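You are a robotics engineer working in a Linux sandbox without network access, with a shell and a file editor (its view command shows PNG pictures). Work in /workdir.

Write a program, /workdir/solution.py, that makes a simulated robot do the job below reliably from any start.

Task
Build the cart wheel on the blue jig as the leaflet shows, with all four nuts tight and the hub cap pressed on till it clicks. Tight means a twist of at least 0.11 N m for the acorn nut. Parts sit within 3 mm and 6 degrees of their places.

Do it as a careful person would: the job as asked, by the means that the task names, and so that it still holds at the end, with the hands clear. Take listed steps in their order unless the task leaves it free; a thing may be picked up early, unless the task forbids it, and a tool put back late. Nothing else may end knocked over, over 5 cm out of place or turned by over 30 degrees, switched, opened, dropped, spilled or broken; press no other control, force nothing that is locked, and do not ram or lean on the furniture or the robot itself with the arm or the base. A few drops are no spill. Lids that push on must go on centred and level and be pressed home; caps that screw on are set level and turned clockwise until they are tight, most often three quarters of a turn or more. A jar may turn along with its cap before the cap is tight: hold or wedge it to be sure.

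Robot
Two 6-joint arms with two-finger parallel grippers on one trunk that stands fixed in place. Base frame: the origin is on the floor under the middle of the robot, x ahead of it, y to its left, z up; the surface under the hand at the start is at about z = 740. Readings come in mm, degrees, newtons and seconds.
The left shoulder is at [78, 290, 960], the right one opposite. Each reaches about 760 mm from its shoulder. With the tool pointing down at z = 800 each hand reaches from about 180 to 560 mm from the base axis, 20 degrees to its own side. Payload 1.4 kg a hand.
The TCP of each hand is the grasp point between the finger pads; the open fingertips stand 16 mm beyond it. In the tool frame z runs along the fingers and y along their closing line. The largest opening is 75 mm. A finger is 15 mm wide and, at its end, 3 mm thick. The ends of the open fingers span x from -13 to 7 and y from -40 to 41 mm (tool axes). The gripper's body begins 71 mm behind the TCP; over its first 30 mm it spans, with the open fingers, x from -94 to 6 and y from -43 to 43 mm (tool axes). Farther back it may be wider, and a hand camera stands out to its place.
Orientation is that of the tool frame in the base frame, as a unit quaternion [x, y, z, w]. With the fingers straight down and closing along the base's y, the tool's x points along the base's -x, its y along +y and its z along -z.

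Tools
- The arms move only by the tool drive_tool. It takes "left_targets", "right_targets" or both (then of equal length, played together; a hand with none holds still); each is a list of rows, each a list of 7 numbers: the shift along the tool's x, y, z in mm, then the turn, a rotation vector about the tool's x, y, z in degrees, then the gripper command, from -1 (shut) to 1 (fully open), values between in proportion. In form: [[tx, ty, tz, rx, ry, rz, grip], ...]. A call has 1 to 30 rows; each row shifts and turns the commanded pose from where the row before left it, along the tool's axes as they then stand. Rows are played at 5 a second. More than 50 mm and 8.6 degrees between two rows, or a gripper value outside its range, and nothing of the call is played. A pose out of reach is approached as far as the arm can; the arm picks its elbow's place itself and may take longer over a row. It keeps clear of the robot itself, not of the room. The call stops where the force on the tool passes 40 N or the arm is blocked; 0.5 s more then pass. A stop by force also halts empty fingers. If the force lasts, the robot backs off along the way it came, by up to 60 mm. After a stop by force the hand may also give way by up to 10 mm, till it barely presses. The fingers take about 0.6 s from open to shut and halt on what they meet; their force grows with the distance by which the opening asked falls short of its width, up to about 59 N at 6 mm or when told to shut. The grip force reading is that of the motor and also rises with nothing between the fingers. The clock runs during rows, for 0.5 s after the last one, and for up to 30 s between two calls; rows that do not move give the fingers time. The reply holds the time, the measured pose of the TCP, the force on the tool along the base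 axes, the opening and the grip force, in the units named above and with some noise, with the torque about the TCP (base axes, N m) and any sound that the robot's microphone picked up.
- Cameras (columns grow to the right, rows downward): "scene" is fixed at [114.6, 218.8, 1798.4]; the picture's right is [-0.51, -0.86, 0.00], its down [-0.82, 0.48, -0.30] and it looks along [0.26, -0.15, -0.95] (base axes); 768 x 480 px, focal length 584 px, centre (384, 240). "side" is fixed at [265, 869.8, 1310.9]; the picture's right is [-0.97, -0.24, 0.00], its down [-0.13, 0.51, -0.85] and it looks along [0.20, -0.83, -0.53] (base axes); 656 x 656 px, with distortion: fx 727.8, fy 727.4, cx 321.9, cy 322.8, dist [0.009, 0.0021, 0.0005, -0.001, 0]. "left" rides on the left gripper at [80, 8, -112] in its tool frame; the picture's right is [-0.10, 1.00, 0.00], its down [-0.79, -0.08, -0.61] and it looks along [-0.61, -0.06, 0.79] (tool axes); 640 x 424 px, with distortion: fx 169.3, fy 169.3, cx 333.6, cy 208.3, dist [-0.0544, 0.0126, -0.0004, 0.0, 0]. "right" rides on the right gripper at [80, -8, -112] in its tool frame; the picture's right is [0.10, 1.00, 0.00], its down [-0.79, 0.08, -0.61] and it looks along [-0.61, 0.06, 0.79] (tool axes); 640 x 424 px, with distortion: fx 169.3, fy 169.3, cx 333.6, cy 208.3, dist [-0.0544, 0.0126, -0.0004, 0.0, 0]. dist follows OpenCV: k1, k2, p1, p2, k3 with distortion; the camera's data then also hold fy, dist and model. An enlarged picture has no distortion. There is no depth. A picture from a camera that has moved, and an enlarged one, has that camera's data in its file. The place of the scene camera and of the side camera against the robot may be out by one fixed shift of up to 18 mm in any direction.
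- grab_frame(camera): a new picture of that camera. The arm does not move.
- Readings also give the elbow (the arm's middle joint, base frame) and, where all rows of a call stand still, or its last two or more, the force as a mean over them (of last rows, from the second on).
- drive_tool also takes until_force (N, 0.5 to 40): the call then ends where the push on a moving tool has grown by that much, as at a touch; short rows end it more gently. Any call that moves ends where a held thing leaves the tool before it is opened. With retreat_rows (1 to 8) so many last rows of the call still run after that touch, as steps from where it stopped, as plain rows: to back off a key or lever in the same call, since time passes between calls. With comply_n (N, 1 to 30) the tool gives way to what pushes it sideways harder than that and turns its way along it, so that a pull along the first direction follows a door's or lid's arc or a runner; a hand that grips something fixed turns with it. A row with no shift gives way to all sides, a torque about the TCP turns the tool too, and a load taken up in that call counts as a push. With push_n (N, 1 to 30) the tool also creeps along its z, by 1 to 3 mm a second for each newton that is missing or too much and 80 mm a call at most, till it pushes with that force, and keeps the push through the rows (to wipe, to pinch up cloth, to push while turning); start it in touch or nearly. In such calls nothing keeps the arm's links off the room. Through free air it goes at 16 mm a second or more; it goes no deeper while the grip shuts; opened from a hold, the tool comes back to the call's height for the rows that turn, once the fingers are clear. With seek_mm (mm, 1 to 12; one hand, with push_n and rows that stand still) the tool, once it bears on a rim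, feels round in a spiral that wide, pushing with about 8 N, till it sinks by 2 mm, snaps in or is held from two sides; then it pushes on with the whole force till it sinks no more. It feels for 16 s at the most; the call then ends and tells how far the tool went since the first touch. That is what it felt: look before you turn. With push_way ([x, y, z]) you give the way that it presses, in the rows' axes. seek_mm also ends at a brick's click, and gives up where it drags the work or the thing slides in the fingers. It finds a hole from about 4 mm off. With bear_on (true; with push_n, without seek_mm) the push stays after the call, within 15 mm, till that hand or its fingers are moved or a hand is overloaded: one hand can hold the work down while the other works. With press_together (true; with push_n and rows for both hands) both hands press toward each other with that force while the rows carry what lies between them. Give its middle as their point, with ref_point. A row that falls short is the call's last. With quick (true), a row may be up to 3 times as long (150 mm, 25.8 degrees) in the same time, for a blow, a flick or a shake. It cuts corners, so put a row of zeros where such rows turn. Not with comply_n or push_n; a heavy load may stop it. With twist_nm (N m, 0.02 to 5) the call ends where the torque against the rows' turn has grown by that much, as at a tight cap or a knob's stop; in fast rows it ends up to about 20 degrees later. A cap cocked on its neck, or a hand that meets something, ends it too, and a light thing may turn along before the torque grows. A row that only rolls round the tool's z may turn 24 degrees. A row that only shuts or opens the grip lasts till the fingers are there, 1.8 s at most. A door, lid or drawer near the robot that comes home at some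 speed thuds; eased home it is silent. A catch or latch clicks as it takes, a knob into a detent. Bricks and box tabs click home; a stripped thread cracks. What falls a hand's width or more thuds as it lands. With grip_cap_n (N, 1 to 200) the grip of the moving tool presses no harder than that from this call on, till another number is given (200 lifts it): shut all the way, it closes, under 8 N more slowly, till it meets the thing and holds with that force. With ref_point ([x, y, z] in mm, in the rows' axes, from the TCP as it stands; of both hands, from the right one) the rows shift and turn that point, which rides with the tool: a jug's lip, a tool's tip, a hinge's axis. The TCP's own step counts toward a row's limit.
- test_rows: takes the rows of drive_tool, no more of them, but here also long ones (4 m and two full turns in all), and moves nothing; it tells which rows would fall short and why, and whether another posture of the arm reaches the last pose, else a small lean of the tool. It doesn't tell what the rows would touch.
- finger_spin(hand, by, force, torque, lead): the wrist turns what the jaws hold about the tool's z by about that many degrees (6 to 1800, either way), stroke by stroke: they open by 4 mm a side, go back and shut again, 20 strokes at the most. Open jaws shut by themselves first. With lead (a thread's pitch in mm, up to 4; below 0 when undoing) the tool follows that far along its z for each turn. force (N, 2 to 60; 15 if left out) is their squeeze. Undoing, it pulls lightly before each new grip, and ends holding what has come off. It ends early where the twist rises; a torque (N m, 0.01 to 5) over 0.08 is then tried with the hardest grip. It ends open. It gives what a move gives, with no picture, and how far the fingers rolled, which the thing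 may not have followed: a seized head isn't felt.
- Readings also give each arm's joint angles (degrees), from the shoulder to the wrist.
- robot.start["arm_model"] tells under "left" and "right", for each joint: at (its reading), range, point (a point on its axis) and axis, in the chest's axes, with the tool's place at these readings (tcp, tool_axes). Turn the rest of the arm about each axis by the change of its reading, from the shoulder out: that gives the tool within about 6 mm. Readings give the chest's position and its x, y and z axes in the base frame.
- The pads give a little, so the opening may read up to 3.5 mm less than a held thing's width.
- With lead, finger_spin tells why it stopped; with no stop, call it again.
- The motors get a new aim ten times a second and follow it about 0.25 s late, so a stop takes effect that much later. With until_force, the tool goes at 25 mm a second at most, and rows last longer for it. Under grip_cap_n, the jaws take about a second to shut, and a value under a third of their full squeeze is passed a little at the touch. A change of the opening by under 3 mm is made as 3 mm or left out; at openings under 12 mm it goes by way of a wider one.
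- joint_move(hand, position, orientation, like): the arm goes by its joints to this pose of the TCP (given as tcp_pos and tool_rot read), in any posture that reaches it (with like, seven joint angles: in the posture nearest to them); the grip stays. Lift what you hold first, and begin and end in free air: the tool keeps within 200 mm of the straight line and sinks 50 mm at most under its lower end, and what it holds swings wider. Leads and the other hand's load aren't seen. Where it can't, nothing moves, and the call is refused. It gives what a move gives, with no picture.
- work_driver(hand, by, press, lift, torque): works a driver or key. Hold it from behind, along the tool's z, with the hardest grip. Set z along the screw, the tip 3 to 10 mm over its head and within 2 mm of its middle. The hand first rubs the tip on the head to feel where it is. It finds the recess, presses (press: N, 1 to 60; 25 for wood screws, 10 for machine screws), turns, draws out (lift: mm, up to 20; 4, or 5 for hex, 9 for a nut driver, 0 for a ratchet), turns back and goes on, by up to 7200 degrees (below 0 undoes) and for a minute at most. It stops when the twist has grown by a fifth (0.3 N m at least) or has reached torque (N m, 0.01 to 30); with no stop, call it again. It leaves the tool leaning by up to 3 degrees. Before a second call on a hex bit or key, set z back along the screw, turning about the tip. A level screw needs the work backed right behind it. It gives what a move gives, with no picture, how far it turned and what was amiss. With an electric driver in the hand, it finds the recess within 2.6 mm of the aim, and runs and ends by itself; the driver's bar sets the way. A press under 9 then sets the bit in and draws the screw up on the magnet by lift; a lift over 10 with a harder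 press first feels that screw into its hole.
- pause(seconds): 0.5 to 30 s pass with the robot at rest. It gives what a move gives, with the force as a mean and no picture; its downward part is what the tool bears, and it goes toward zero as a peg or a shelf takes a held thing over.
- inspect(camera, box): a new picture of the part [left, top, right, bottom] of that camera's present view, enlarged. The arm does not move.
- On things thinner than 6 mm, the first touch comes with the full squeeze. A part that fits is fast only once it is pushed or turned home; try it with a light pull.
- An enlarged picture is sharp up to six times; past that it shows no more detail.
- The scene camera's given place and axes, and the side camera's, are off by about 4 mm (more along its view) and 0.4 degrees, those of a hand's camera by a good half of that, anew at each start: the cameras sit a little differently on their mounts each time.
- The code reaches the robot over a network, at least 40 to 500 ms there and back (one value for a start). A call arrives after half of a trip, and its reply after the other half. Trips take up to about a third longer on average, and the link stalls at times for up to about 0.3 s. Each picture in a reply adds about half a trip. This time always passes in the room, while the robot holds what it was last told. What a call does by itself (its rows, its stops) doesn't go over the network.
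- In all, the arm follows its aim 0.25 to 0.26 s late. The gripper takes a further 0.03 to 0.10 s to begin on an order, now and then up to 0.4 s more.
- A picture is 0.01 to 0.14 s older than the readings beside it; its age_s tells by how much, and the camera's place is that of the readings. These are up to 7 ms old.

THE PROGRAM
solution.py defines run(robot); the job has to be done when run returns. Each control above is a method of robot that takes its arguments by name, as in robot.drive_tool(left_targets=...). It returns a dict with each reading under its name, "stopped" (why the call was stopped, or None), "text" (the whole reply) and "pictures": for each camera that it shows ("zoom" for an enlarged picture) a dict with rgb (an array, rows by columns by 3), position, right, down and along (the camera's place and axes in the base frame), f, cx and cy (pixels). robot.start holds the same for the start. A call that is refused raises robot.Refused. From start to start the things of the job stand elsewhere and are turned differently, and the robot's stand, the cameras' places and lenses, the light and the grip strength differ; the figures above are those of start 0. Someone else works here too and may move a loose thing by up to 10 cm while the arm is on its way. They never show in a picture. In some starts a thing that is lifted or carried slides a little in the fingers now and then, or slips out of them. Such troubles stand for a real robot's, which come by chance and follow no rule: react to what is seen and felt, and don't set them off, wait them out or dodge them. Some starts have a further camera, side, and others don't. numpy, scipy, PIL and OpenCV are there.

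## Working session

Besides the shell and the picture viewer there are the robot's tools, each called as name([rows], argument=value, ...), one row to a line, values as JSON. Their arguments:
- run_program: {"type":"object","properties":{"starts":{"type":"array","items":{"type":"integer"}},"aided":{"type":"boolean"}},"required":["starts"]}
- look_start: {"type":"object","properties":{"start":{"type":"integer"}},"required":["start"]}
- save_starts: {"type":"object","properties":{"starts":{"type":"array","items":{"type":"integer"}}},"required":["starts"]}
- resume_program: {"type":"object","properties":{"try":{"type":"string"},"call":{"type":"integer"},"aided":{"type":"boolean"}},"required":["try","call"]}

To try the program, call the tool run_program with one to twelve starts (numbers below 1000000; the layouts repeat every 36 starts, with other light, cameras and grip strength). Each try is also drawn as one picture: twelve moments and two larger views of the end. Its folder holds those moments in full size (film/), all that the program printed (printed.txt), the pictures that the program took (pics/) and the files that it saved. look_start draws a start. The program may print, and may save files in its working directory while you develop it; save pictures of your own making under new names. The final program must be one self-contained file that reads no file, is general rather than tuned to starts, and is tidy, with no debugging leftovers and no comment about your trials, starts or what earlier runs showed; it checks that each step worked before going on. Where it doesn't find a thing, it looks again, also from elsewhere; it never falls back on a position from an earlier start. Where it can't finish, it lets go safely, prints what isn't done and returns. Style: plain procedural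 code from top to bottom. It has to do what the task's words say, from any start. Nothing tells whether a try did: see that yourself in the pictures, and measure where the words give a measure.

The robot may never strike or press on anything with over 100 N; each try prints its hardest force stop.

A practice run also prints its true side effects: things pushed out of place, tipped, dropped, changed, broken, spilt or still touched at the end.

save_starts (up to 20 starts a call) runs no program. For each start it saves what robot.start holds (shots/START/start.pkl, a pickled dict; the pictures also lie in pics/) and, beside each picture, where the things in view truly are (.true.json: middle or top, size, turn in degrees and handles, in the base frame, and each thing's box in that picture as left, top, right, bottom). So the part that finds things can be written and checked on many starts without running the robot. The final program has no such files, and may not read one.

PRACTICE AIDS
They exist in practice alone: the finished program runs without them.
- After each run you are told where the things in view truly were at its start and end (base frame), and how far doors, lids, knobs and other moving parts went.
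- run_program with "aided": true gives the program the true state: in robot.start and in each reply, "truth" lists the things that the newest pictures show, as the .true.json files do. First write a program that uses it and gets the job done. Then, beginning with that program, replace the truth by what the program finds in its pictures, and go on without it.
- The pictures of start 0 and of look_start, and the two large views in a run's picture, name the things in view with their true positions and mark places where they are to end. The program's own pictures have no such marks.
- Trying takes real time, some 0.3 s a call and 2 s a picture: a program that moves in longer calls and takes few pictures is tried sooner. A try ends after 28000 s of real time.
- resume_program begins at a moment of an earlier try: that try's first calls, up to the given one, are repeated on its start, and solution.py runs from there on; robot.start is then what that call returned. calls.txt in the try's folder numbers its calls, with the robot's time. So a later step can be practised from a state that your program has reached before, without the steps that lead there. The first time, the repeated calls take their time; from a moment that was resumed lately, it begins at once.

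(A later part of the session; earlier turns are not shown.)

```bash
cd /workdir; cat src/p5_setup.py
```

```text
# ---------------------------------------------------------------- getting to know the arms

def wake(robot):
    world.update(robot=robot, jig=None, loose=[], built=[], heard=[], rail=None, misses=[])
    for hand in SIDE:
        picture, tool = robot.start['pictures'][hand], read_tool(robot.start, hand)
        q, mount = solve_joints(hand, tool), inv(tool) @ camera_frame(picture)
        arms[hand] = {'q': q, 'aim': q, 'side': np.zeros(6), 'play': np.zeros(6), 'opening': 75.0, 'held': None,
                      'lead': np.array([-FRICTION, FRICTION]), 'errors': np.zeros(len(ERROR_SIZES)),
                      'patch': np.eye(4), 'sightings': [], 'mount': mount,
                      'lens': {'f': picture['f'], 'k': picture.get('dist', (0, 0)),
                               'centre': np.array([picture['cx'], picture['cy']]),
                               'size': np.array(picture['rgb'].shape[1::-1])}}
    take_readings(robot.start)


def heading(hand, point):
    """The direction from the arm's foot to the point."""
    return np.arctan2(point[1] - 300 * SIDE[hand], point[0] - 60) / RAD


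def within_reach(hand, point, yaw, tilt):
    """A hand pose at the point, leaning by tilt or as much more as it takes to get there."""
    poses = [pose(pointing(yaw, t), point) for t in np.arange(tilt, 56, 3)]
    return next((p for p in poses if joint_room(hand, p) > 4), poses[-1])


def raised(hand, target):
    """The target, raised until the hand and what it holds pass over all that stands on the table."""
    held = arms[hand]['held']
    lowest = apply(target, hand_points(hand, 0))[:, 2].min()
    if held:
        lowest = min(lowest, (target @ held['pose'])[2, 3])
    return shift(z=max(TABLE + 105 - lowest, 0)) @ target


def travel(hand, target, opening=None):
    """Up, over and down to the target; the other hand makes room first."""
    gap = hand_pose(OTHER[hand])[:3, 3] - target[:3, 3]
    if -gap[1] * SIDE[hand] < 165 and norm(gap[:2]) < 330:
        park(OTHER[hand])
    arms[hand]['patch'] = np.eye(4)
    stops = [hand_pose(hand)]
    for stop in (raised(hand, stops[0]), raised(hand, target), target):
        if norm(untwist(inv(stops[-1]) @ stop)) > 4:
            stops.append(stop)
    move(hand, *(stops[1:] or [target]), opening=opening)


def park(hand):
    travel(hand, pose(pointing(0, 8), (330, 380 * SIDE[hand], TABLE + 190)))


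def blue_patch(view):
    """The outline of the largest blue area."""
    tone = tones(cv2.GaussianBlur(view['rgb'], (0, 0), 1.2)) - wood_tone(view)
    mask = cv2.morphologyEx((tone[..., 2] - tone[..., 1] > 0.66).astype('u1'), cv2.MORPH_OPEN, np.ones((3, 3)))
    contours = cv2.findContours(mask, cv2.RETR_EXTERNAL, cv2.CHAIN_APPROX_SIMPLE)[0]
    hulls = [cv2.convexHull(contour) for contour in contours]
    areas = [cv2.contourArea(on_plane(view, hull[:, 0], TABLE + 10)[:, :2].astype('f4')) for hull in hulls]
    fitting = [(cv2.contourArea(hull), i) for i, hull in enumerate(hulls) if 0.4 < areas[i] / 170 ** 2 < 2.2]
    return hulls[max(fitting)[1]] if fitting else None


def onto_blue(view, hull):
    """Corrects the view's pose until the jig's plate lies on the blue area."""
    rim = apply(world['jig']['pose'], np.vstack([np.linspace(a, b, 7)[1:-1] for a, b in loop(PLATE - [0, 0, 3])]))
    start, spread, step = view['pose'], np.array([15, 15, 10, 3, 3, 4]), np.zeros(6)

    def distances(six):
        spots = pixels(view, apply(inv(start @ twist(six) @ view['mount']), rim))
        return np.array([cv2.pointPolygonTest(hull, (float(u), float(v)), True) for u, v in spots]) / 3
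    for _ in range(12):
        miss = distances(step)
        rows = np.array([(distances(step + 0.1 * e) - miss) / 0.1 for e in np.eye(6)]).T
        weight = 1 / np.sqrt(1 + miss ** 2)
        step -= np.linalg.solve(rows.T @ (rows * weight[:, None]) + np.diag(spread ** -2.0),
                                rows.T @ (weight * miss) + step / spread ** 2)
    view['pose'] = start @ twist(step)


def find_jig():
    for hand, x, y in itertools.product(SIDE, (380, 440), (120, 0, 240)):
        spot = (x, y * SIDE[hand], TABLE + 230)
        travel(hand, within_reach(hand, spot, 0, 18))
        view = picture_of(hand, [110, 20, 530, 298])
        hull = blue_patch(view)
        if hull is not None:
            middle, sides, turn = cv2.minAreaRect(on_plane(view, hull[:, 0], TABLE + 7)[:, :2].astype('f4'))
            if 130 < min(sides) and max(sides) < 230:
                world['jig'] = thing_of('jig', pose(rz(wrap(turn, 90)), (*middle, TABLE)))
                return
    raise Trouble('the blue jig was not found')


def record(view):
    """Keeps the view's measured pose for the arm's error model."""
    arm = arms[view['hand']]
    arm['sightings'].append((arm['q'].copy(), arm['play'].copy(), inv(world['jig']['pose']) @ view['pose']))
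    fit_errors(view['hand'])


def measure_fingers(hand):
    """Finds where the camera truly sits against the fingers."""
    arm = arms[hand]
    for turn in (0, 15, -15, 30):
        move(hand, within_reach(hand, (360, (480 - 2 * abs(turn)) * SIDE[hand], TABLE + 140), turn, 5))
        view = look(hand, apply(hand_pose(hand), (-5, 0, 5)), 130)
        fingers = {'kind': 'fingers', 'holder': None, 'pose': view['pose'], 'shape': finger_shape(arm['width'])}
        for reach, step, blur in ((7, 0.7, 3.0), (2, 0.25, 2.0)):
            shifts = grid(*((way, reach, step) for way in np.eye(3)))
            fingers['pose'] = best_shift([view], [fingers], shifts, blur=blur)[0] @ fingers['pose']
        fit([view], [fingers], [(fingers, [3, 3, 3, 0.15, 0.15, 0.15])])
        dbg('fingers', hand, fingers['match'], untwist(inv(view['pose']) @ fingers['pose']))  #D
        if fingers['match'] > 0.85:
            arm['mount'] = inv(fingers['pose']) @ eye_of(view)
            return
    raise Trouble(f'the {hand} camera could not measure its fingers')


def align(view, things, point, reach, screens=()):
    """Shifts the view's pose square to its ray, so that the things' edges roughly meet the picture's."""
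    step = max(2.5 * apply(inv(eye_of(view)), point)[2] / view['f'], reach / 14)
    step_by, _ = best_shift([view], things, across_grid(view, point, reach, step), screens, 2.5)
    view['pose'] = inv(step_by) @ view['pose']


def calibrate(hand):
    """Measures the hand's true pose against the jig in a round of postures."""
    jig, s, arm = world['jig'], SIDE[hand], arms[hand]
    postures = [(-130, 70, 200, 0, 18), (-90, 40, 140, -35, 28), (-50, 20, 130, 30, 35), (-170, -20, 130, 25, 15),
                (-190, 110, 120, -20, 10), (-130, 230, 160, -40, 15), (-70, 330, 170, -35, 20),
                (0, 220, 140, -15, 35), (-70, 60, 125, 5, 25)]
    for x, y, z, yaw, tilt in postures:
        spot = jig['pose'][:3, 3] + [x, y * s, z]
        travel(hand, within_reach(hand, spot, heading(hand, spot) + yaw * s, tilt))
        view = look(hand, apply(jig['pose'], (0, 0, 20)), 420 if len(arm['sightings']) < 2 else 300)
        if view is None:
            continue
        guess = view['pose']
        for by_colour in ((True,) if len(arm['sightings']) < 2 else (False, True)):
            view['pose'] = guess
            hull = blue_patch(view) if by_colour else None
            if hull is not None:
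                onto_blue(view, hull)
            align(view, [jig], jig['pose'][:3, 3], 9)
            fit([view], [jig], [(view, [8, 8, 8, 3, 3, 3])], reaches=(16, 10, 6, 3, 2, 2))
            dbg('cal', hand, by_colour, jig['match'], jig['count'], untwist(inv(guess) @ view['pose']))  #D
            if jig['match'] > 0.65 and jig['count'] > 120:
                record(view)
                break
    if len(arm['sightings']) < 5:
        raise Trouble(f'the {hand} camera could not measure the jig')


def get_ready():
    for hand in SIDE:
        park(hand)
        measure_fingers(hand)
    find_jig()
    for hand in SIDE:
        calibrate(hand)
        if hand == 'left':
            foot = twist(arms[hand]['errors'][:6] * [1, 1, 0, 0, 0, 1])
            world['jig']['pose'] = inv(foot) @ world['jig']['pose']
            arms[hand]['errors'][[0, 1, 5]] = 0
            fit_errors(hand)
        park(hand)
```

```bash
cd /workdir; cat src/p6_survey.py
```

```text
# ---------------------------------------------------------------- finding the parts

# how many there are, their colour, the height of their face, their radii, their turn of symmetry
Kind = namedtuple('Kind', 'count colour face inner outer symmetry')
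KINDS = {
    'tyre': Kind(1, 'dark', 40, 68, 100, 0),
    'red rim half': Kind(1, 'red', 30, 0, 66, 90),
    'white rim half': Kind(1, 'white', 10, 20, 68, 90),
    'cap': Kind(1, 'dark', 20, 0, 20, 0),
    'seal': Kind(1, 'yellow', 7, 7, 16, 0),
    'lower bearing': Kind(1, 'metal', 10, 6, 16, 0),
    'upper bearing': Kind(1, 'metal', 10, 6, 16, 0),
    'spacer': Kind(1, 'yellow', 16, 0, 10, 0),
    'washer': Kind(4, 'yellow', 2, 0, 9, 0),
    'nut': Kind(4, 'metal', 12, 0, 7, 60),
    'bolt': Kind(4, 'metal', 10, 0, 7, 60),
    'fallen spacer': Kind(0, 'yellow', 12, 0, 14, 180),
    'fallen nut': Kind(0, 'metal', 9, 0, 11, 360),
    'fallen bolt': Kind(0, 'metal', 7, 0, 11, 360),
    'fallen washer': Kind(0, 'yellow', 5, 0, 9, 0),
}
LOOKOUTS = [(410, 230, 5), (410, 420, 5), (410, 50, 8), (540, 380, 22), (540, 170, 22), (330, 330, 0), (330, 110, 0),
            (480, 520, 15), (520, 20, 25), (600, 280, 30), (570, 460, 28)]
CELL = 2.0


def tones(rgb):
    """Brightness, redness and blueness, all as logarithms."""
    r, g, b = np.moveaxis(np.log(rgb.astype('f4') + 10), -1, 0)
    return np.stack([(r + g + b) / 3, r - g, b - g], -1)


def colour_share(tone, colour):
    """How much tones, taken against that of the wood, are of the colour (0 to 1)."""
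    def above(value, level, width):
        return np.clip((value - level) / width + 0.5, 0, 1)
    light, red, blue = np.moveaxis(tone, -1, 0)
    grey = above(blue - red, 0.3, 0.2)
    return {'dark': grey * above(-light, 0.35, 0.3),
            'white': grey * above(light, 0.1, 0.2),
            'metal': np.maximum(grey, above(-light, 0.8, 0.3)),
            'red': above(red, 0.25, 0.2) * above(blue, 0.1, 0.2),
            'yellow': above(-blue, 0.2, 0.16),
            'wood': above(-abs(blue), -0.22, 0.1) * above(-abs(red), -0.14, 0.08)}[colour]


def wood_tone(view):
    tone = tones(view['rgb'][::4, ::4]).reshape(-1, 3)
    warm = (tone[:, 1] > 0.08) & (tone[:, 1] < 0.45) & (tone[:, 2] < -0.15)
    return np.median(tone[warm] if warm.sum() > 200 else tone, axis=0)


def in_brass(view):
    """The view with nothing left in it but the washers' yellow; under 'brass' is what no known washer explains."""
    _, red, blue = np.moveaxis(tones(cv2.GaussianBlur(view['rgb'], (0, 0), 1.0)), -1, 0)
    yellow = -blue - 1.5 * red
    share = np.clip((yellow - np.median(yellow) - 0.1) / 0.3, 0, 1)
    unknown = silhouette_mask(view, known_washers()) == 0
    return {**view, 'brass': share * unknown, 'rgb': np.dstack([100 + 80 * share] * 3), 'slopes': {}}


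def brass_near(view, spot, radius):
    """The area of the washers' yellow, in square mm, that such a view shows round the spot."""
    seen = apply(inv(eye_of(view)), spot)
    scale, disc = view['f'] / seen[2], np.zeros_like(view['brass'])
    cv2.circle(disc, pixels(view, seen).astype(int).tolist(), int(radius * scale), 1, -1)
    return (disc * view['brass']).sum() / scale ** 2


def silhouette_mask(view, things):
    """The parts of the picture that these things, the fingers and the palm cover."""
    mask = np.zeros(view['rgb'].shape[:2], 'u1')
    bodies = [apply(view['pose'], p) for part in FINGER for p in both_fingers(part, view['width'])]
    bodies.append(apply(view['pose'], PALM * [1, 1, 0] + [0, 0, -71]))
    for thing in things:
        if thing['kind'] == 'jig':
            bodies.append(apply(thing['pose'], np.vstack([PLATE, corners(4, 172, 0.0), corners(4, 80, 60.0)])))
        for x, y, inner, outer, low, high in thing['shape']['tubes']:
            rims = [corners(16, 2 * r, z) + [x, y, 0] for r in (max(inner - 2.5, 0), outer + 2.5) for z in (low, high)]
            bodies += [np.vstack(pair) for pair in loop(apply(body_of(thing), np.stack(rims, 1)))]
    for body in bodies:
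        seen = apply(inv(eye_of(view)), body)
        if seen[:, 2].min() > 10:
            cv2.fillConvexPoly(mask, cv2.convexHull(pixels(view, seen).astype('i4')), 1)
    return cv2.dilate(mask, np.ones((3, 3)))


def table_map(view, known):
    """The picture as a map of the table: the cells' places, their tones against the wood, how much they look like
    wood, and which are in view. Overexposed wood is known by its lack of blue alone."""
    eye, cells = eye_of(view), np.arange(-380, 380, CELL)
    ground = np.stack(np.meshgrid(cells + eye[0, 3] + 80, cells + eye[1, 3], [TABLE + 10], indexing='ij'), -1)[:, :, 0]
    spots = pixels(view, apply(inv(eye), ground))
    rgb = sample(cv2.GaussianBlur(view['rgb'], (0, 0), 0.7).astype('f4'), spots)
    tone = tones(rgb) - wood_tone(view)
    wood = np.maximum(colour_share(tone, 'wood'), (rgb[..., 0] > 248) & (rgb[..., 2] < 0.88 * rgb[..., 1]))
    plain = (wood > 0.5) & (tone[..., 0] > -0.55) & in_picture(view, spots)
    plain = cv2.morphologyEx(plain.astype('u1'), cv2.MORPH_OPEN, np.ones((7, 7)))
    _, labels, stats, _ = cv2.connectedComponentsWithStats(plain)
    table = np.zeros(plain.shape, 'u1')
    if len(stats) > 1:
        largest = labels == 1 + stats[1:, cv2.CC_STAT_AREA].argmax()
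        cv2.fillConvexPoly(table, cv2.convexHull(cv2.findNonZero(largest.astype('u1'))), 1)
    return ground, tone, wood, table * (sample(silhouette_mask(view, known), spots) == 0).astype('f4')


def on_ray(view, point, height):
    """Where the ray from the view's eye to the point is at that height over the table."""
    eye = eye_of(view)[:3, 3]
    return eye + (point - eye) * (eye[2] - TABLE - height) / (eye[2] - point[2])


def find_rail():
    """The row in which the washers lie, as a frame on the table with its y along the row."""
    row = [thing['pose'][:3, 3] for thing in world['loose'] if thing['kind'] == 'washer']
    rails = [pose(rz(wrap(np.arctan2(a[0] - b[0], b[1] - a[1]) / RAD, 180)), (*a[:2], TABLE))
             for a, b in itertools.combinations(row, 2)]
    if rails:
        rail = min(rails, key=lambda rail: np.minimum(abs(apply(inv(rail), row)[:, 0]), 10).sum())
        world['rail'] = rail @ shift(y=apply(inv(rail), row)[:, 1].mean())


def by_rail(point, distance=50):
    return world['rail'] is not None and (abs(apply(inv(world['rail']), point)[:2]) < [distance, 120]).all()


def measure_rail(views):
    """Corrects the pose of the rail, which is light and may have been pushed, and by it the views' height."""
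    rail, trials = thing_of('rail', world['rail']), []
    for yaw in np.arange(-30, 31, 1.5):
        rail['pose'] = world['rail'] @ pose(rz(yaw))
        step_by, score = best_shift(views, [rail], grid((rail['pose'][:3, 0], 25, 0.7), ((0, 0, 1), 6, 1.5)))
        trials.append((score, step_by @ rail['pose']))
    rail['pose'] = max(trials, key=lambda trial: trial[0])[1]
    fit(views, [rail], [(rail, [2, 0, 2, 0.1, 0.1, 3])], everything(), reaches=(5, 3, 2))
    dbg('RAIL', rail['match'], untwist(inv(world['rail']) @ rail['pose']))  #D
    if rail['match'] > 0.45:
        world['rail'] = stood(rail, TABLE)
        for view in views:
            view['pose'] = shift(z=TABLE - rail['pose'][2, 3]) @ view['pose']


def standing_at(view, spot, kind):
    """Where a part stands whose face the view shows in line with the spot."""
    face = KINDS[kind].face
    in_row = world['rail'] is None or by_rail(on_ray(view, spot, RIDGE + face), 12)
    foot = RIDGE if kind == 'washer' and in_row else 0
    return on_ray(view, spot, foot + face) - [0, 0, face]


def candidates(view, kind, known):
    """Places on the table where the picture has the kind's colour in about its size, best first."""
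    _, colour, face, inner, outer, _ = KINDS[kind]
    ground, tone, wood, open_ground = table_map(view, known)
    radius = np.hypot(*np.meshgrid(*[np.arange(-int(outer / CELL) - 14, int(outer / CELL) + 15) * CELL] * 2))
    body, around = (radius >= inner) & (radius <= outer), (radius >= outer + 9) & (radius <= outer + 22)

    def mean(values, area, least):
        kernel = (area / area.sum()).astype('f4')
        return (cv2.filter2D((values * open_ground).astype('f4'), -1, kernel)
                / np.maximum(cv2.filter2D(open_ground, -1, kernel), least))
    share = colour_share(tone, colour)
    if colour == 'metal':
        usual = cv2.medianBlur(np.clip(128 + 64 * tone, 0, 255).astype('u1'), 2 * int(outer) + 1) / 64 - 2
        share = np.clip(norm((tone - usual) * [1, 2, 2], axis=-1) / 0.3 - 0.3, 0, 1)
    score = mean(share, body, 0.9) - 1.5 * mean(share, around, 0.5)
    score *= mean(wood, around, 0.3) > 0.55
    score *= (norm(ground - ground.mean((0, 1)), axis=-1) < 260) & (ground[..., 0] > 270) & (abs(ground[..., 1]) < 630)
    peaks = (score > (0.2 if outer < 12 else 0.35)) & (score == cv2.dilate(score, np.ones((11, 11))))
    best = sorted(np.argwhere(peaks), key=lambda at: -score[at[0], at[1]])[:9]
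    return [standing_at(view, ground[i, j], kind) + [0, 0, face] for i, j in best]


def locate(views, thing, reach, screens=(), turn=None, rise=6):
    """Corrects the pose of an upright thing, which lies within reach, rise and turn of where it is thought to be."""
    size, symmetry = KINDS[thing['kind']].outer, KINDS[thing['kind']].symmetry
    turn = symmetry / 2 if turn is None else turn
    start, eye = thing['pose'], eye_of(views[0])
    ray = unit(start[:3, 3] - eye[:3, 3])
    depth = apply(inv(eye), start[:3, 3])[2]
    step, far = max(2.2 * depth / views[0]['f'], reach / 28), np.hypot(reach, rise)
    shifts = across_grid(views[0], start[:3, 3], far, step)[:, None] + grid((ray, far, step * depth / (size + 5)))
    slack = min(step * depth / (size + 5) / 2, far)
    shifts = shifts[(norm(shifts[..., :2], axis=-1) < reach + slack) & (abs(shifts[..., 2]) < rise + slack)]
    trials = []
    for yaw in np.arange(-turn, turn + 0.1, 4 if size > 50 else 10) if symmetry else [0]:
        thing['pose'] = start @ pose(rz(yaw))
        step_by, score = best_shift(views, [thing], shifts, screens)
        trials.append((score, step_by @ thing['pose']))
    thing['pose'] = max(trials, key=lambda trial: trial[0])[1]
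    spread = [3, 3, rise / 2, 0.7, 0.7, 6 if symmetry else 0]
    fit(views, [thing], [(thing, spread)], screens, reaches=(7, 4, 3, 3, 2, 2))
    return thing['match']


def identify(hand, spot, like, wanted):
    """The part that best explains a picture of the spot, of those that look somewhat like that kind; and by how much.

    The wanted kind may also lie on its side. A part that would be half hidden stays doubtful, and so does a washer
    that the fingers have missed more than once.
    """
    like = KINDS[like]
    view, trials = look(hand, spot, 3.4 * like.outer + 30), [{'kind': None, 'match': 0}]
    for kind, own in KINDS.items():
        similar = kind in SHAPES and own.colour == like.colour and 0.35 < own.outer / like.outer < 2.8
        if view and similar and (own.count or upright(kind) == wanted):
            foot = standing_at(view, spot, kind)
            thing = thing_of(kind, shift(*foot))
            match = locate([view], thing, 8 + own.outer / 5, everything(), rise=8)
            whole = len(visible_edges(view, thing, [view], [])[0])
            if thing['count'] < whole / 2 or kind == 'washer' and len(misses_at(spot)) > 1:
                match = min(match, 0.45)
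            trials.append({**thing, 'pose': stood(thing, foot[2]), 'match': match})
    dbg('identify', spot, [(t['kind'], round(t['match'], 2), t['count']) for t in trials[1:]])  #D
    best = max(trials, key=lambda thing: thing['match'])
    return best, best['match'] - max((thing['match'] for thing in trials if thing['kind'] != best['kind']), default=0)


def crossing(views, points):
    """Where the rays from the views' eyes through the points come closest, and by what each misses that place."""
    rays = [unit(point - eye_of(view)[:3, 3]) for view, point in zip(views, points)]
    squares = [np.eye(3) - np.outer(ray, ray) for ray in rays]
    middle = np.linalg.solve(sum(squares), sum(square @ point for square, point in zip(squares, points)))
    return middle, [square @ (middle - point) for square, point in zip(squares, points)]


def off_known_washers(view, middle, shifts):
    """Those shifts of the middle that do not put it in line with a washer that is known."""
    ray = unit(middle - eye_of(view)[:3, 3])
    for washer in known_washers():
        shifts = shifts[norm(np.cross(middle + shifts - apply(body_of(washer), (0, 0, 1.5)), ray), axis=1) > 3]
    return shifts


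def measure_stray(views, middle):
    """The washer that two or more views show near that middle, at whatever height and slant.

    One that leans gets its pose under its middle and a little downhill, where the fingers clear what it leans on.
    """
    turns = [np.eye(3)] + [rz(yaw) @ ry(lean) for lean in range(15, 91, 15) for yaw in range(0, 360, 20)]
    washer = {**thing_of('washer', np.eye(4)), 'stray': True}
    for reach, step, blur, screens in ((18, 0.9, 3.0, []), (3, 0.4, 2.0, with_rail(everything()))):
        grids, trials = [off_known_washers(view, middle, across_grid(view, middle, reach, step)) for view in views], []
        for turn in turns:
            washer['pose'] = pose(turn, middle) @ shift(z=-1.5)
            found = [best_shift([view], [washer], shifts, screens, blur) for view, shifts in zip(views, grids)]
            trials.append((sum(score for _, score in found), turn, [apply(step_by, middle) for step_by, _ in found]))
        _, turn, points = max(trials, key=lambda trial: trial[0])
        middle, gaps = crossing(views, points)
    washer['pose'] = pose(turn, middle) @ shift(z=-1.5)
    views = [{**view, 'pose': shift(*gap) @ view['pose']} for view, gap in zip(views, gaps)]
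    free = [(washer, [3, 3, 3, 10, 10, 0]), *((view, [1, 1, 1, 0, 0, 0]) for view in views)]
    fit(views, [washer], free, screens, reaches=(7, 4, 3, 3, 2, 2))
    sunk = min(clearance(apply(washer['pose'], corners(8, 16, 0.0)), screens), 0)
    middle, axis = apply(washer['pose'], (0, 0, 1.5)) - [0, 0, sunk], washer['pose'][:3, 2]
    lean, turn = np.arccos(min(axis[2], 1)) / RAD, rz(np.arctan2(axis[1], axis[0]) / RAD)
    dbg('STRAY', middle, lean, yaw_of(turn), [round(v['match'], 2) for v in views], sunk, norm(gaps, axis=1))  #D
    if lean < 9:
        return {**washer, 'pose': shift(*middle - [0, 0, 1.5])}
    up = np.array([-1, 0, 1]) * min(lean / 12, 4) + [0, 0, 4]
    slanted = {**washer['shape'], 'frame': pose(ry(lean), up) @ shift(z=-1.5)}
    return {**washer, 'kind': 'fallen washer', 'shape': slanted, 'pose': pose(turn, middle - turn @ up)}


def on_wheel(spot):
    return norm(spot[:2] - world['jig']['pose'][:2, 3]) < 100 and spot[2] > TABLE + 30


def clearest(views, spot):
    """Those of the views, and two if possible, that show most of an unknown washer near the spot."""
    views = [in_brass(view) for view in views]
    areas = [brass_near(view, spot, 22) for view in views]
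    *_, second, most = sorted([0, 0, *areas])
    dbg('areas', np.round(areas))  #D
    return [view for view, area in zip(views, areas) if area >= max(min(second, most / 2), 20)]


def stray_washer(hand, spot):
    """Measures a washer that has dropped, and may lean on something, by looking down on it from three sides."""
    above, views = np.array([spot[0] - 10, spot[1], TABLE + 130]), []
    for turn in (-45, 0, 45):
        travel(hand, within_reach(hand, above, heading(hand, above) + turn, 18), 75)
        view = look(hand, spot, 140)
        if view and on_wheel(spot):
            against_built([view], assembly(), spot, 6)
        views += [view] if view else []
    keep('stray', views, everything(), spot=spot, rail=world['rail'], call=DEV['calls'])  #D
    if views and by_rail(spot):
        measure_rail(views)
    views = clearest(views, spot)
    return measure_stray(views, spot) if len(views) > 1 else {'match': 0}


def everything():
    return [world['jig'], *world['built'], *world['loose']]


def with_rail(things):
    return things if world['rail'] is None else [*things, thing_of('rail', world['rail'])]


def upright(kind):
    return FALLEN.get(kind, kind)


def known_washers():
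    return [thing for thing in everything() if upright(thing['kind']) == 'washer']


def missing():
    have = [upright(thing['kind']) for thing in everything() + [arm['held'] for arm in arms.values() if arm['held']]]
    return [kind for kind in KINDS if have.count(kind) < KINDS[kind].count]


def is_new(spot):
    return all(norm(spot[:2] - thing['pose'][:2, 3]) > (24 if upright(thing['kind']) == 'washer' else 14)
               for thing in world['loose'])


def misses_at(spot):
    """The yaws with which a part at about that spot could not be taken."""
    return [yaw for at, yaw in world['misses'] if norm(at[:2] - spot[:2]) < 20]


def stood(thing, level):
    """The pose of a thing that has been measured, set upright on that level."""
    return pose(rz(yaw_of(thing['pose'])), (*thing['pose'][:2, 3], level))


def note(thing):
    spot = thing['pose'][:3, 3]
    if upright(thing['kind']) in missing() and is_new(spot) and len(misses_at(spot)) < 8:
        world['loose'].append(thing)


def forget(thing):
    for things in ('loose', 'built'):
        world[things] = [other for other in world[things] if other is not thing]


def scan(hand, checked, wanted):
    """Adds the missing parts that the hand's camera sees from where it is.

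    Doubtful ones get a closer look, and so does a lost washer by the rail, which may lie on any of its steps.
    """
    view, tried, doubts = picture_of(hand, [90, 0, 550, 305]), [], []
    for kind, (_, colour, _, _, outer, _) in KINDS.items():
        for spot in candidates(view, kind, everything()) if kind in missing() else []:
            untried = all(norm(spot[:2] - at) > 14 or was != (colour, outer) for at, was in tried)
            if kind in missing() and is_new(spot) and untried:
                tried.append((spot[:2], (colour, outer)))
                thing, margin = identify(hand, spot, kind, wanted)
                lost = kind == wanted == 'washer'
                if thing['match'] > (0.62 if outer < 50 else 0.5) and margin > 0.1 and not (lost and by_rail(spot)):
                    note(thing)
                elif thing['match'] > 0.38 or lost and brass_near(in_brass(view), spot, 14) > 15:
                    doubts.append((thing['match'], spot, kind))
    for _, spot, kind in sorted(doubts, key=lambda doubt: -doubt[0]):
        above = np.array([spot[0] - 10, spot[1], TABLE + 95])
        target = within_reach(hand, above, heading(hand, above), 18)
        if kind in missing() and is_new(spot) and merit(hand, target, 75, everything()) > -30:
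            if sum(norm(spot[:2] - at) < 14 for at in checked) < 2:
                checked.append(spot[:2])
                travel(hand, target, 75)
                thing, _ = identify(hand, spot, kind, wanted)
                if kind == wanted == 'washer' and (thing['match'] < 0.7 or by_rail(spot)):
                    stray = stray_washer(hand, spot)
                    thing = stray if stray['match'] > 0.55 else thing
                if thing['match'] > 0.55:
                    note(thing)


def survey(near=None, wanted=None):
    """Looks over the table from one lookout after the other, until nothing wanted is missing."""
    spots = [(hand, np.array([x, y * SIDE[hand], TABLE + 225]), tilt) for x, y, tilt in LOOKOUTS for hand in SIDE]
    if near is not None:
        spots.sort(key=lambda spot: norm(spot[1][:2] - near[:2]))
    checked = []
    for hand, spot, tilt in spots:
        if not any(kind == wanted or wanted is None for kind in missing()):
            return
        travel(hand, within_reach(hand, spot, 0, tilt), 75)
        scan(hand, checked, wanted)
```

```bash
cd /workdir; cat src/p7_pick.py
```

```text
# ---------------------------------------------------------------- taking a part

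# width between the pads, distance of their middle from the axis, height of the fingers' lowest corner, squeeze,
# and by how much the opening may read less than the width
Grip = namedtuple('Grip', 'width aside height squeeze slack', defaults=[4.5])
GRIPS = {
    'bolt': Grip(8, 0, 8.5, 200),
    'lower bearing': Grip(28, 0, 5.2, 200),
    'spacer': Grip(18.6, 0, 14, 200),
    'red rim half': Grip(33, 0, 37, 200),
    'upper bearing': Grip(33, 0, 6, 200),
    'tyre': Grip(41.5, 83, 20, 200),
    'white rim half': Grip(9.8, 58.6, 4.7, 200),
    'washer': Grip(19, 0, 1.1, 20),
    'nut': Grip(14.1, 0, 5, 200),
    'seal': Grip(32, 0, 2.8, 40),
    'cap': Grip(40.6, 0, 13, 30),
    'fallen spacer': Grip(28, 0, 3, 200, 14),
    'fallen nut': Grip(22.6, 0, 2.5, 200, 13),
    'fallen bolt': Grip(22.2, 0, 1.8, 200, 18.5),
    'fallen washer': Grip(19, 0, 2, 20),
}
# The white half is pinched aslant, so that the outer finger bears on both its flange and the foot of its wall.
SLANTS = {'white rim half': 34}
WEIGHTS = {'tyre': 3.5, 'red rim half': 1.8, 'white rim half': 1.4}
GENTLE = 7      # a squeeze under which the fingers shut slowly, and so do not jerk the rail
YAWS = np.arange(-100, 101, 5)
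USABLE = -45    # the least worth of a grasp that is tried


def grasp_at(kind, place, yaw, tilt, side, above=0, spare=0):
    """The hand's pose at that height over its hold on a part, with the fingers open by spare more than its width."""
    aside, height = GRIPS[kind].aside, GRIPS[kind].height
    slant = SLANTS.get(kind, 0)
    corner = [-0.8 if upright(kind) == 'washer' else -3, side * (aside + above * np.tan(slant * RAD)),
              height + above + spare / 2 * np.sin(slant * RAD)]
    return pose(rz(yaw) @ rx(-side * slant) @ pointing(0, tilt), place[:3, 3] + rz(yaw) @ corner) @ shift(*-CORNER)


def merit(hand, target, opening, things):
    """How well a hand pose suits: 0 at best, under -10 where it cannot be used."""
    q = joints_for(hand, target)
    room = min((q - LOWEST).min(), (HIGHEST - q).min())
    if room < 1:
        return -99.0
    points = apply(target, hand_points(hand, opening))
    high = points[:, 2] > points[:, 2].min() + 22
    tips, body = clearance(points[~high], things), clearance(points[high], things)
    across = -(SIDE[hand] * (points[:, 1] - world['jig']['pose'][1, 3])).min()
    camera = (target @ arms[hand]['mount'])[:3, 3]
    trunk = max(camera[0] - 195, camera[2] - 920, abs(camera[1]) - 380)
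    return (1.2 * min(room - 9, 0) + 0.1 * min(room - 25, 0) + 0.2 * min(q[2] - 55, 0) + 0.05 * min(q[2] - 68, 0)
            + 0.5 * min(tips - 5, 0) + 8 * min(tips - 0.5, 0) + min(body - 12, 0) + 0.15 * min(110 - across, 0)
            + 2 * min(trunk, 0) - 0.03 * abs(q[4] - 90) - 0.01 * abs(q[5]))


def covered(hand, target, thing, things):
    """The share of a thing that the others hide from the hand's camera."""
    points = apply(thing['pose'], np.vstack([corners(4, KINDS[thing['kind']].outer, z) for z in (2, 12)]))
    eye, unseen = (target @ arms[hand]['mount'])[:3, 3], np.zeros(len(points), bool)
    for other in things:
        if norm(other['pose'][:3, 3] - points[0]) < 160:
            back = inv(body_of(other))
            unseen |= hidden(apply(back, points), apply(back, eye), other['shape'], 1)
    return unseen.mean()


def best_swing(merits):
    """Worth, first yaw and last yaw of the best clockwise swing by a whole number of a nut's flats."""
    return max((merits[first:first + n + 1].min() + n / 4, YAWS[first + n], YAWS[first])
               for n in (12, 24) for first in range(len(YAWS) - n))


def on_ridge(thing):
    return thing['kind'] == 'washer' and world['rail'] is not None and abs(thing['pose'][2, 3] - TABLE - RIDGE) < 5


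def dip_for(thing, yaw):
    """How much lower the fingers take a washer that overhangs the ridge; less where they could pinch the ridge."""
    return np.interp(abs(yaw - yaw_of(world['rail'])), (35, 55), (0, 2.1)) if on_ridge(thing) else 0


def bulky(things):
    return [{**thing, 'shape': BULKY_SHAPES.get(thing['kind'], thing['shape'])} for thing in with_rail(things)]


def hindrance(hand, grasp, thing, things, openings=(20, 27)):
    """What it costs if the others hide a thing, or if the fingers would land on or close to them beside a washer."""
    cost = 8 * covered(hand, grasp, thing, things)
    if upright(thing['kind']) == 'washer' and not on_ridge(thing):
        ribs = apply(grasp, np.vstack([ribs for width in openings for ribs in both_fingers(FINGER_RIBS, width)]))
        ribs[:, 2] = np.maximum(ribs[:, 2], thing['pose'][2, 3] + 4)
        cost += 4 * max(3 - clearance(ribs, bulky(things)), 0)
    return cost


def grasp_yaws(thing):
    """The yaws at which a part can be gripped, and what each costs.

    A nut is taken by its flats, a washer across the ridge that it lies on, or by its level diameter if it leans.
    """
    kind, own = thing['kind'], yaw_of(thing['pose'])
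    if kind == 'nut':
        return {wrap(own + 30, 60) + turn: 0 for turn in (-60, 0, 60)}
    if kind == 'fallen washer':
        return {wrap(own + side + turn): abs(turn) / 5 for side in (0, 180) for turn in range(-20, 21, 10)}
    if kind in FALLEN:
        return {wrap(own + turn): 12 * (turn > 0) for turn in (0, 90, 180, 270)}
    if on_ridge(thing):
        across = yaw_of(world['rail'])
        return {across + side * turn: (70 - turn) ** 2 / 200 for side in (1, -1) for turn in range(40, 71, 5)}
    return dict.fromkeys(YAWS, 0)


def yaw_costs(thing):
    """The same, with more for those yaws that have failed there before."""
    missed = np.array(misses_at(thing['pose'][:3, 3]))
    return {yaw: cost + 3 * (abs(wrap(missed - yaw)) < 15).sum() for yaw, cost in grasp_yaws(thing).items()}


def best_grasp(thing, things, like=None):
    """Worth, hand, yaw, tilt and side of the grasp that suits best both where the part lies and at its seat."""
    kind, place = thing['kind'], thing['pose']
    seat = shift(z=SEATS[kind].release) @ thing['seat']
    width, aside, symmetry = GRIPS[kind].width, GRIPS[kind].aside, KINDS[kind].symmetry
    around = [other for other in things if other is not thing]
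    costs = yaw_costs(thing)
    yaws = np.array(list(costs))
    ways = list(itertools.product(SIDE, range(0 if kind in SLANTS else 12, 55, 6), (1, -1) if aside else (0,)))
    if like:
        yaws = yaws[abs(yaws - like[1]) <= max(15, abs(yaws - like[1]).min())]
        ways = [way for way in ways if way[0] == like[0] and abs(way[1] - like[2]) < 7 and way[2] == like[3]]
    best = (-np.inf,)
    for hand, tilt, side in ways:
        grasps = [grasp_at(kind, place, yaw, tilt, side, 0, 14) for yaw in yaws]
        here = np.array([merit(hand, grasp, width + 14, around) for grasp in grasps])
        if here.max() + 6 * (kind == 'nut') < best[0]:
            continue
        here -= [hindrance(hand, grasp, thing, around) if worth > -45 else 0 for grasp, worth in zip(grasps, here)]
        releases = [grasp_at(kind, seat, yaw, tilt, side, 0, 10) for yaw in YAWS]
        there = np.array([merit(hand, release, width + 10, assembly()) for release in releases])
        for yaw, score in zip(yaws, here):
            fitting = abs(wrap(YAWS - yaw_of(seat) - yaw + yaw_of(place), symmetry or 5)) < 2.6
            score += there[fitting].max() if kind != 'nut' else best_swing(there)[0]
            best = max(best, (score - 0.05 * tilt - costs[yaw], hand, yaw, tilt, side))
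    dbg('grasp', kind, best)  #D
    return best


def fallen_grasp(thing, things, like=None):
    """The same for a fallen part. A hand that leans far over towards the part's foot can stand it up at once."""
    kind, place = thing['kind'], thing['pose']
    around, best = [other for other in things if other is not thing], (-np.inf,)
    for hand, (yaw, cost), tilt in itertools.product(SIDE, yaw_costs(thing).items(), range(12, 55, 6)):
        if not like or (hand == like[0] and abs(wrap(yaw - like[1])) < 50):
            grasp = grasp_at(kind, place, yaw, tilt, 0, 0, 14)
            worth = merit(hand, grasp, GRIPS[kind].width + 14, around) - hindrance(hand, grasp, thing, around)
            too_steep = tilt < 45 and kind != 'fallen washer'
            best = max(best, (worth - 0.05 * tilt - max(cost, 12 * too_steep), hand, yaw, tilt, 0))
    dbg('grasp', kind, best)  #D
    return best


def choose_grasp(thing, like=None):
    return (fallen_grasp if thing['kind'] in FALLEN else best_grasp)(thing, everything(), like)


def assembly():
    """The jig and the parts on it that can still be seen."""
    inside = ('lower bearing', 'spacer') if any(thing['kind'] == 'upper bearing' for thing in world['built']) else ()
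    return [world['jig'], *(thing for thing in world['built'] if thing['kind'] not in inside)]


def find_again(hand, thing, reach, rise, turn=None):
    """Measures a loose part against the hand. What it stands on is known, which corrects the hand's height.

    A stray washer has been measured from above and may be hidden from so low, so what it lies by is measured too.
    """
    kind, stray, trial = KINDS[thing['kind']], 'stray' in thing, dict(thing)
    spot = apply(thing['pose'], (0, 0, kind.face * 0.6))
    if stray and on_wheel(spot):
        against_built([view for view in [look(hand, spot, 150)] if view], assembly(), spot, 4, [thing])
        return True
    anchored = stray and by_rail(spot)
    if anchored:
        trial['shape'] = merged(thing['shape'], rail_shape(inv(body_of(thing)) @ world['rail']))
    view = look(hand, spot, 2.4 * kind.outer + 2 * reach + 22)
    screens = [other for other in everything() if other is not thing]
    if not view or locate([view], trial, reach, screens, turn, rise) < (0.35 if anchored else 0.45):
        dbg('find_again failed', trial.get('match'))  #D
        return False
    dbg('find_again', thing['kind'], trial['match'], trial['count'], untwist(inv(thing['pose']) @ trial['pose']))  #D
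    if not anchored:
        thing['pose'] = stood(trial, thing['pose'][2, 3])
    arms[hand]['patch'] = shift(*thing['pose'][:3, 3] - trial['pose'][:3, 3]) @ arms[hand]['patch']
    return True


def play_in_hand(thing, size=1.0):
    """The ways in which a held part can lie otherwise than thought: along the pads, and turned about its axis."""
    kind, back = thing['kind'], thing['pose'][:3, :3].T
    loose = 1.5 if GRIPS[kind].aside else 0.15
    ways = block_diag(back * [1.5, loose, 1.5], back * [2 * loose, 3, 2 * loose])
    return size * np.c_[ways, [0, 0, 0, 0, 0, 4 if KINDS[kind].symmetry else 0]]


def measure_held(views, part, screens=()):
    """Measures a held part: where it was, and failing that farther round and turned between the pads."""
    start, place = part['pose'], place_of(part, views)
    axes = (place @ inv(start))[:3, [0, 2]].T
    pivot = shift(*CORNER * [0, 0, 0.7])
    turns = [(0, tilt, 0) for tilt in (0, 4, -4, 8, -8, 14, -14, 22, -22)]
    if GRIPS[part['kind']].aside:
        spins = (0, 3, -3, 6, -6) if KINDS[part['kind']].symmetry else (0,)
        turns = list(itertools.product(np.arange(-6, 7, 2), (0, 3, -3), spins))
    best, match = start, 0.37
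    for reach, turns in ((2.4, [(0, 0, 0)]), (9, turns)):
        shifts, trials = grid(*((way, reach, reach / (6 if reach < 3 else 13)) for way in axes)), []
        for roll, tilt, spin in turns:
            part['pose'] = pivot @ pose(rx(roll) @ ry(tilt)) @ inv(pivot) @ start @ pose(rz(spin))
            step_by, score = best_shift(views, [part], shifts, screens)
            grip = start @ inv(place) @ step_by @ place_of(part, views)
            trials.append((score - norm((roll, tilt, spin)) / 400, grip))
        part['pose'] = max(trials, key=lambda trial: trial[0])[1]
        fit(views, [part], [(part, play_in_hand(part))], screens, reaches=(6, 4, 3, 2, 2))
        if part['match'] > match + 0.08:
            best, match = part['pose'], part['match']
        if match > 0.75:
            break
    part.update(pose=best, match=match)
    return best is not start


def measure_built(views, part, screens):
    """Measures a part that has been set in, and rests anywhere on the way to its seat."""
    kind, start = part['kind'], part['pose']
    reach = SEATS[kind].entry / 2 + 2
    shifts = grid(((1, 0, 0), 0.8, 0.8), ((0, 1, 0), 0.8, 0.8), ((0, 0, 1), reach, 0.6)) + [0, 0, reach - 2]
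    part['pose'] = part['seat'] @ pose(rz(yaw_of(start) - yaw_of(part['seat'])))
    part['pose'] = best_shift(views, [part], shifts, screens)[0] @ part['pose']
    fit(views, [part], [(part, [1, 1, 1.5, 2, 2, 4 if KINDS[kind].symmetry else 0])], screens, reaches=(6, 4, 3, 2, 2))
    if part['match'] < 0.4:
        part['pose'] = start
    return part['match'] > 0.4


def close_on(hand, kind, target):
    """Shuts the fingers. Where they stand aslant, the hand sinks meanwhile, so that the lower one stays low."""
    width, squeeze = GRIPS[kind].width, GRIPS[kind].squeeze
    if kind in SLANTS:
        path = line_to(hand, hand_pose(hand), shift(z=-3) @ target, 2)
        follow(hand, path, np.linspace(arms[hand]['opening'], width + 4, len(path)), free=False)
    set_fingers(hand, 0, 5, grip_cap_n=squeeze)


def land_astride(hand, thing, way):
    """Sets the fingertips down on what a flat part lies on, on both sides of its middle; False if that fails."""
    hover = 3
    for beyond in (4, 5, 6, 6, 6):
        target = grasp_at(thing['kind'], thing['pose'], *way)
        corner = apply(target, CORNER)
        start = shift(*-hover * shoulder_way(hand, corner)[0]) @ target
        if miss_of(hand, start, CORNER)[2] > 1.5:
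            move(hand, start, pace=3, free=False)
        settle(hand, start, CORNER, (1, 1, 1.5, 2, 2, 3))
        sink(hand, corner, beyond - miss_of(hand, target, CORNER)[2])
        if not find_again(hand, thing, 3, 3):
            return False
        miss = miss_of(hand, grasp_at(thing['kind'], thing['pose'], *way), CORNER)[:3] @ rz(way[0])
        dbg('   landed', miss)  #D
        if abs(miss[0]) < 2.2 and abs(miss[1]) < 2.5 and miss[2] > -0.8:
            return True
        hover = 3 + max(-miss[2], 0)
    return False


def holds(hand, kind):
    return -GRIPS[kind].slack < arms[hand]['width'] - GRIPS[kind].width < 3


def hold(hand, part, grip):
    forget(part)
    part.update(hand=hand, holder=hand, pose=grip)
    arms[hand]['held'] = part


def pick_up(part, hand, way):
    """Closes in on a part and lifts it; False if it is not where it was seen, or the fingers have missed it."""
    kind = part['kind']
    width, aside, height = GRIPS[kind][:3]
    arm, top = arms[hand], max(tube[5] for tube in part['shape']['tubes'])
    doubt = 10 if 'stray' in part else 20 if kind == 'washer' else 15
    travel(hand, grasp_at(kind, part['pose'], *way, top - height + 35), min(width + 30, 75))
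    if not find_again(hand, part, doubt, doubt + 1, 8 if KINDS[kind].outer > 50 else None):
        return False
    worth, _, *way = choose_grasp(part, (hand, *way))
    if worth < USABLE:
        return False
    flat, dip = kind == 'washer' and not on_ridge(part), dip_for(part, way[0])
    spare = 8 if flat else 16
    for above, reach, allowed in ((top - height + 8, 5, 2.5), (4 - 2 * dip, 2.5, 1.2)):
        target = grasp_at(kind, part['pose'], *way, above, spare)
        move(hand, target, pace=10, opening=width + spare)
        settle(hand, target, CORNER, (allowed, allowed, 2, 2, 2, 2), 3)
        if not find_again(hand, part, reach, reach, 5) and kind not in FALLEN:
            return False
    if not flat:
        target = grasp_at(kind, part['pose'], *way, -dip, spare)
        settle(hand, target, CORNER, (1.2, 1.2, 0.7, 1.5, 1.5, 1.5))
        if on_ridge(part):
            settle(hand, target, CORNER, (2, 2.5, 1, 4, 4, 4))
    elif not land_astride(hand, part, way) and not on_wheel(part['pose'][:3, 3]):
        return False
    target, before = grasp_at(kind, part['pose'], *way), hand_pose(hand)
    dbg('at grasp', miss_of(hand, target, CORNER)[:3] @ rz(way[0]))  #D
    if on_ridge(part):
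        set_fingers(hand, 0, 5, grip_cap_n=GENTLE)
    close_on(hand, kind, target)
    dbg('closed', arm['width'], miss_of(hand, target, CORNER)[:3] @ rz(way[0]), arm['force'])  #D
    if not holds(hand, kind) or norm(miss_of(hand, before, CORNER)[:3]) > 8:
        relax(hand, width + spare)
        move(hand, grasp_at(kind, part['pose'], *way, top - height + 20), pace=8)
        return False
    grip = inv(target if aside else before) @ part['pose']
    grip[1, 3] = (inv(target) @ part['pose'])[1, 3]
    part['home'] = inv(arm['patch']) @ part['pose']
    hold(hand, part, grip)
    move(hand, shift(z=25) @ hand_pose(hand), pace=8)
    view = look(hand, place_of(part)[:3, 3], 2.4 * KINDS[kind].outer + 30)
    seen = view and measure_held([view], part)
    dbg('in hand', arm['width'], part['match'], part['count'], untwist(inv(grip) @ part['pose']), arm['force'])  #D
    if aside and not seen:
        raise Trouble(f'the {kind} hangs askew in the fingers')
    return True


def freer_place(washer, things):
    """The nearest pose to which a flat washer can slide so that it has most room round it."""
    def clear(step, across):
        return clearance(washer['pose'][:3, 3] + step + corners(16, across, 2.5), things) > 0

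    def worth(step):
        passes = all(clear(step * share, 16) for share in (0.25, 0.5, 0.75))
        return passes * sum(clear(step, across) for across in range(22, 50, 4)) - norm(step) / 12
    steps = [rz(turn) @ [length, 0, 0] for turn in range(0, 360, 15) for length in range(0, 31, 5)]
    return shift(*max(steps, key=worth)) @ washer['pose']


def drag_clear(washer):
    """Draws a flat washer that is hemmed in into the open, with the fingertips in its hole; False if it is not."""
    around = [other for other in everything() if other is not washer]
    ends = [washer['pose'], freer_place(washer, bulky(around))]

    def worth(way):
        grasps = [grasp_at('washer', end, *way[1:]) for end in ends]
        return min(merit(way[0], grasp, 0, around) - hindrance(way[0], grasp, washer, around, [0]) for grasp in grasps)
    hand, *way = max(itertools.product(SIDE, YAWS[::2], range(18, 49, 6), [0]), key=worth)
    step = ends[1] @ inv(ends[0])
    dbg('DRAG', hand, way, step[:3, 3], worth((hand, *way)))  #D
    if norm(step[:3, 3]) < 4 or worth((hand, *way)) < USABLE:
        return False
    travel(hand, grasp_at('washer', washer['pose'], *way, 35), 0)
    for above, reach in ((10, 10), (5, 4)):
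        find_again(hand, washer, reach, reach)
        target = grasp_at('washer', washer['pose'], *way, above)
        move(hand, target, pace=8)
        settle(hand, target, CORNER, (0.9, 0.9, 1.5, 3, 3, 4))
    tip, goal = {'holder': hand, 'pose': inv(grasp_at('washer', np.eye(4), *way))}, shift(*washer['pose'][:3, 3])
    sink(hand, goal[:3, 3], offset(tip, goal)[2] + 2)
    for _ in range(5):
        dbg('   drag', offset(tip, step @ goal), arms[hand]['force'])  #D
        if norm(offset(tip, step @ goal)[:2]) > 2.5:
            wiggle(tip, step @ goal, -1, 1.5, 1)
    relax(hand)
    move(hand, shift(z=30) @ hand_pose(hand), pace=8)
    return True


def take(part):
    """Picks a loose part up by the best grasp; if that does not work, the miss is kept in mind.

    A flat washer that offers no good grasp, or has been missed twice, is only drawn clear for the next try.
    """
    spot = part['pose'][:3, 3]
    worth, hand, *way = choose_grasp(part)
    tries = len(misses_at(spot))
    hemmed_in = part['kind'] == 'washer' and not on_ridge(part) and tries % 2 == 0 and (tries or worth < -20)
    if not (hemmed_in and drag_clear(part)) and worth > USABLE and pick_up(part, hand, way):
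        return True
    world['misses'].append((spot, way[0]))
    return False


def open_hand(part):
    """Opens the fingers and draws the hand up, along the fingers where they stand aslant."""
    hand, place = part['holder'], place_of(part)
    away = unit((hand_pose(hand)[:3, 3] - place[:3, 3]) * [1, 1, 0]) * np.tan(SLANTS.get(part['kind'], 0) * RAD)
    part.update(holder=None, grip=part['pose'], pose=place)
    arms[hand]['held'] = None
    set_fingers(hand, GRIPS[part['kind']].width + 12)
    move(hand, shift(*35 * away[:2], 35) @ hand_pose(hand), pace=8)


def bare_table(hand):
    """Places in the hand's easy reach that its camera shows bare, and what lack of room costs at each."""
    travel(hand, within_reach(hand, (380, 300 * SIDE[hand], TABLE + 225), 0, 5))
    ground, _, wood, open_ground = table_map(picture_of(hand, [90, 0, 550, 305]), everything())
    bare = (open_ground > 0) & (wood > 0.5)
    room = cv2.distanceTransform(bare.astype('u1'), cv2.DIST_L2, 3) * CELL
    spots = ground[::8, ::8][room[::8, ::8] > 24] * [1, 1, 0] + [0, 0, TABLE]
    rounds = [(thing['pose'][:2, 3], KINDS[thing['kind']].outer if thing['kind'] in KINDS else 130)
              for thing in everything()]
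    return [(spot, max(40 - min(norm(spot[:2] - middle) - radius for middle, radius in rounds), 0))
            for spot in spots if 335 < spot[0] < 520 and 140 < spot[1] * SIDE[hand] < 505]


def ways_to_rest(part, spot):
    """Poses in which a held part can be left at the spot, and what each costs.

    A fallen part is stood up, or else laid down where and how the next grasp can do that.
    """
    kind, hand = part['kind'], part['holder']
    ahead = heading(hand, spot)
    if kind not in FALLEN:
        return [(pose(rz(ahead), spot), 0)]
    ways = [(pose(rz(ahead + turn) @ ry(-lean), spot + [0, 0, lean / 8]) @ inv(part['shape']['frame']), lean / 3)
            for turn in range(-90, 91, 15) for lean in (0, 6, 12)]
    for turn in range(-165, 181, 15):
        home = pose(rz(ahead + turn), spot)
        later = merit(hand, grasp_at(kind, home, ahead + turn, 48, 0, 0, 14), GRIPS[kind].width + 14, everything())
        ways.append((home, 20 - max(later, -15) + abs(turn) / 20))
    return ways


def find_new_home(part):
    """Chooses a free place on the open table for a held part; a washer is laid there with the hand leaning little."""
    hand = part['holder']
    spots, things = bare_table(hand), everything()
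    if spots and upright(part['kind']) == 'washer':
        part.update(thing_of('washer', inv(grasp_at('washer', np.eye(4), 0, 36, 0)), hand))
    else:
        foot = (60, 300 * SIDE[hand])
        spots = sorted(spots, key=lambda spot: spot[1] + abs(norm(spot[0][:2] - foot) - 390) / 12)[:30]
    homes = [(merit(hand, over(part, home, 0), GRIPS[part['kind']].width + 14, things) - cost - crowding, home)
             for spot, crowding in spots for home, cost in ways_to_rest(part, spot)]
    part['home'] = max(homes, key=lambda home: home[0], default=(0, part['home']))[1]
    dbg('ASIDE', untwist(part['home'] @ part['shape']['frame']), len(spots), max([h[0] for h in homes], default=0), joints_for(hand, over(part, part['home'], 0)))  #D


def put_back(part):
    """Sets a held part down where it was taken, but a washer or a fallen part on the open table."""
    hand = part['holder']
    arms[hand]['patch'] = np.eye(4)
    with suppress(Slip):
        if part['kind'] in ('washer', *FALLEN):
            find_new_home(part)
        home = part['home']
        if norm(offset(part, home)[:2]) > 15:
            travel(hand, over(part, home, 20))
        move(hand, over(part, home, 3), pace=5)
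        touch_down(hand, home[:3, 3], offset(part, home)[2])
    open_hand(part)
```

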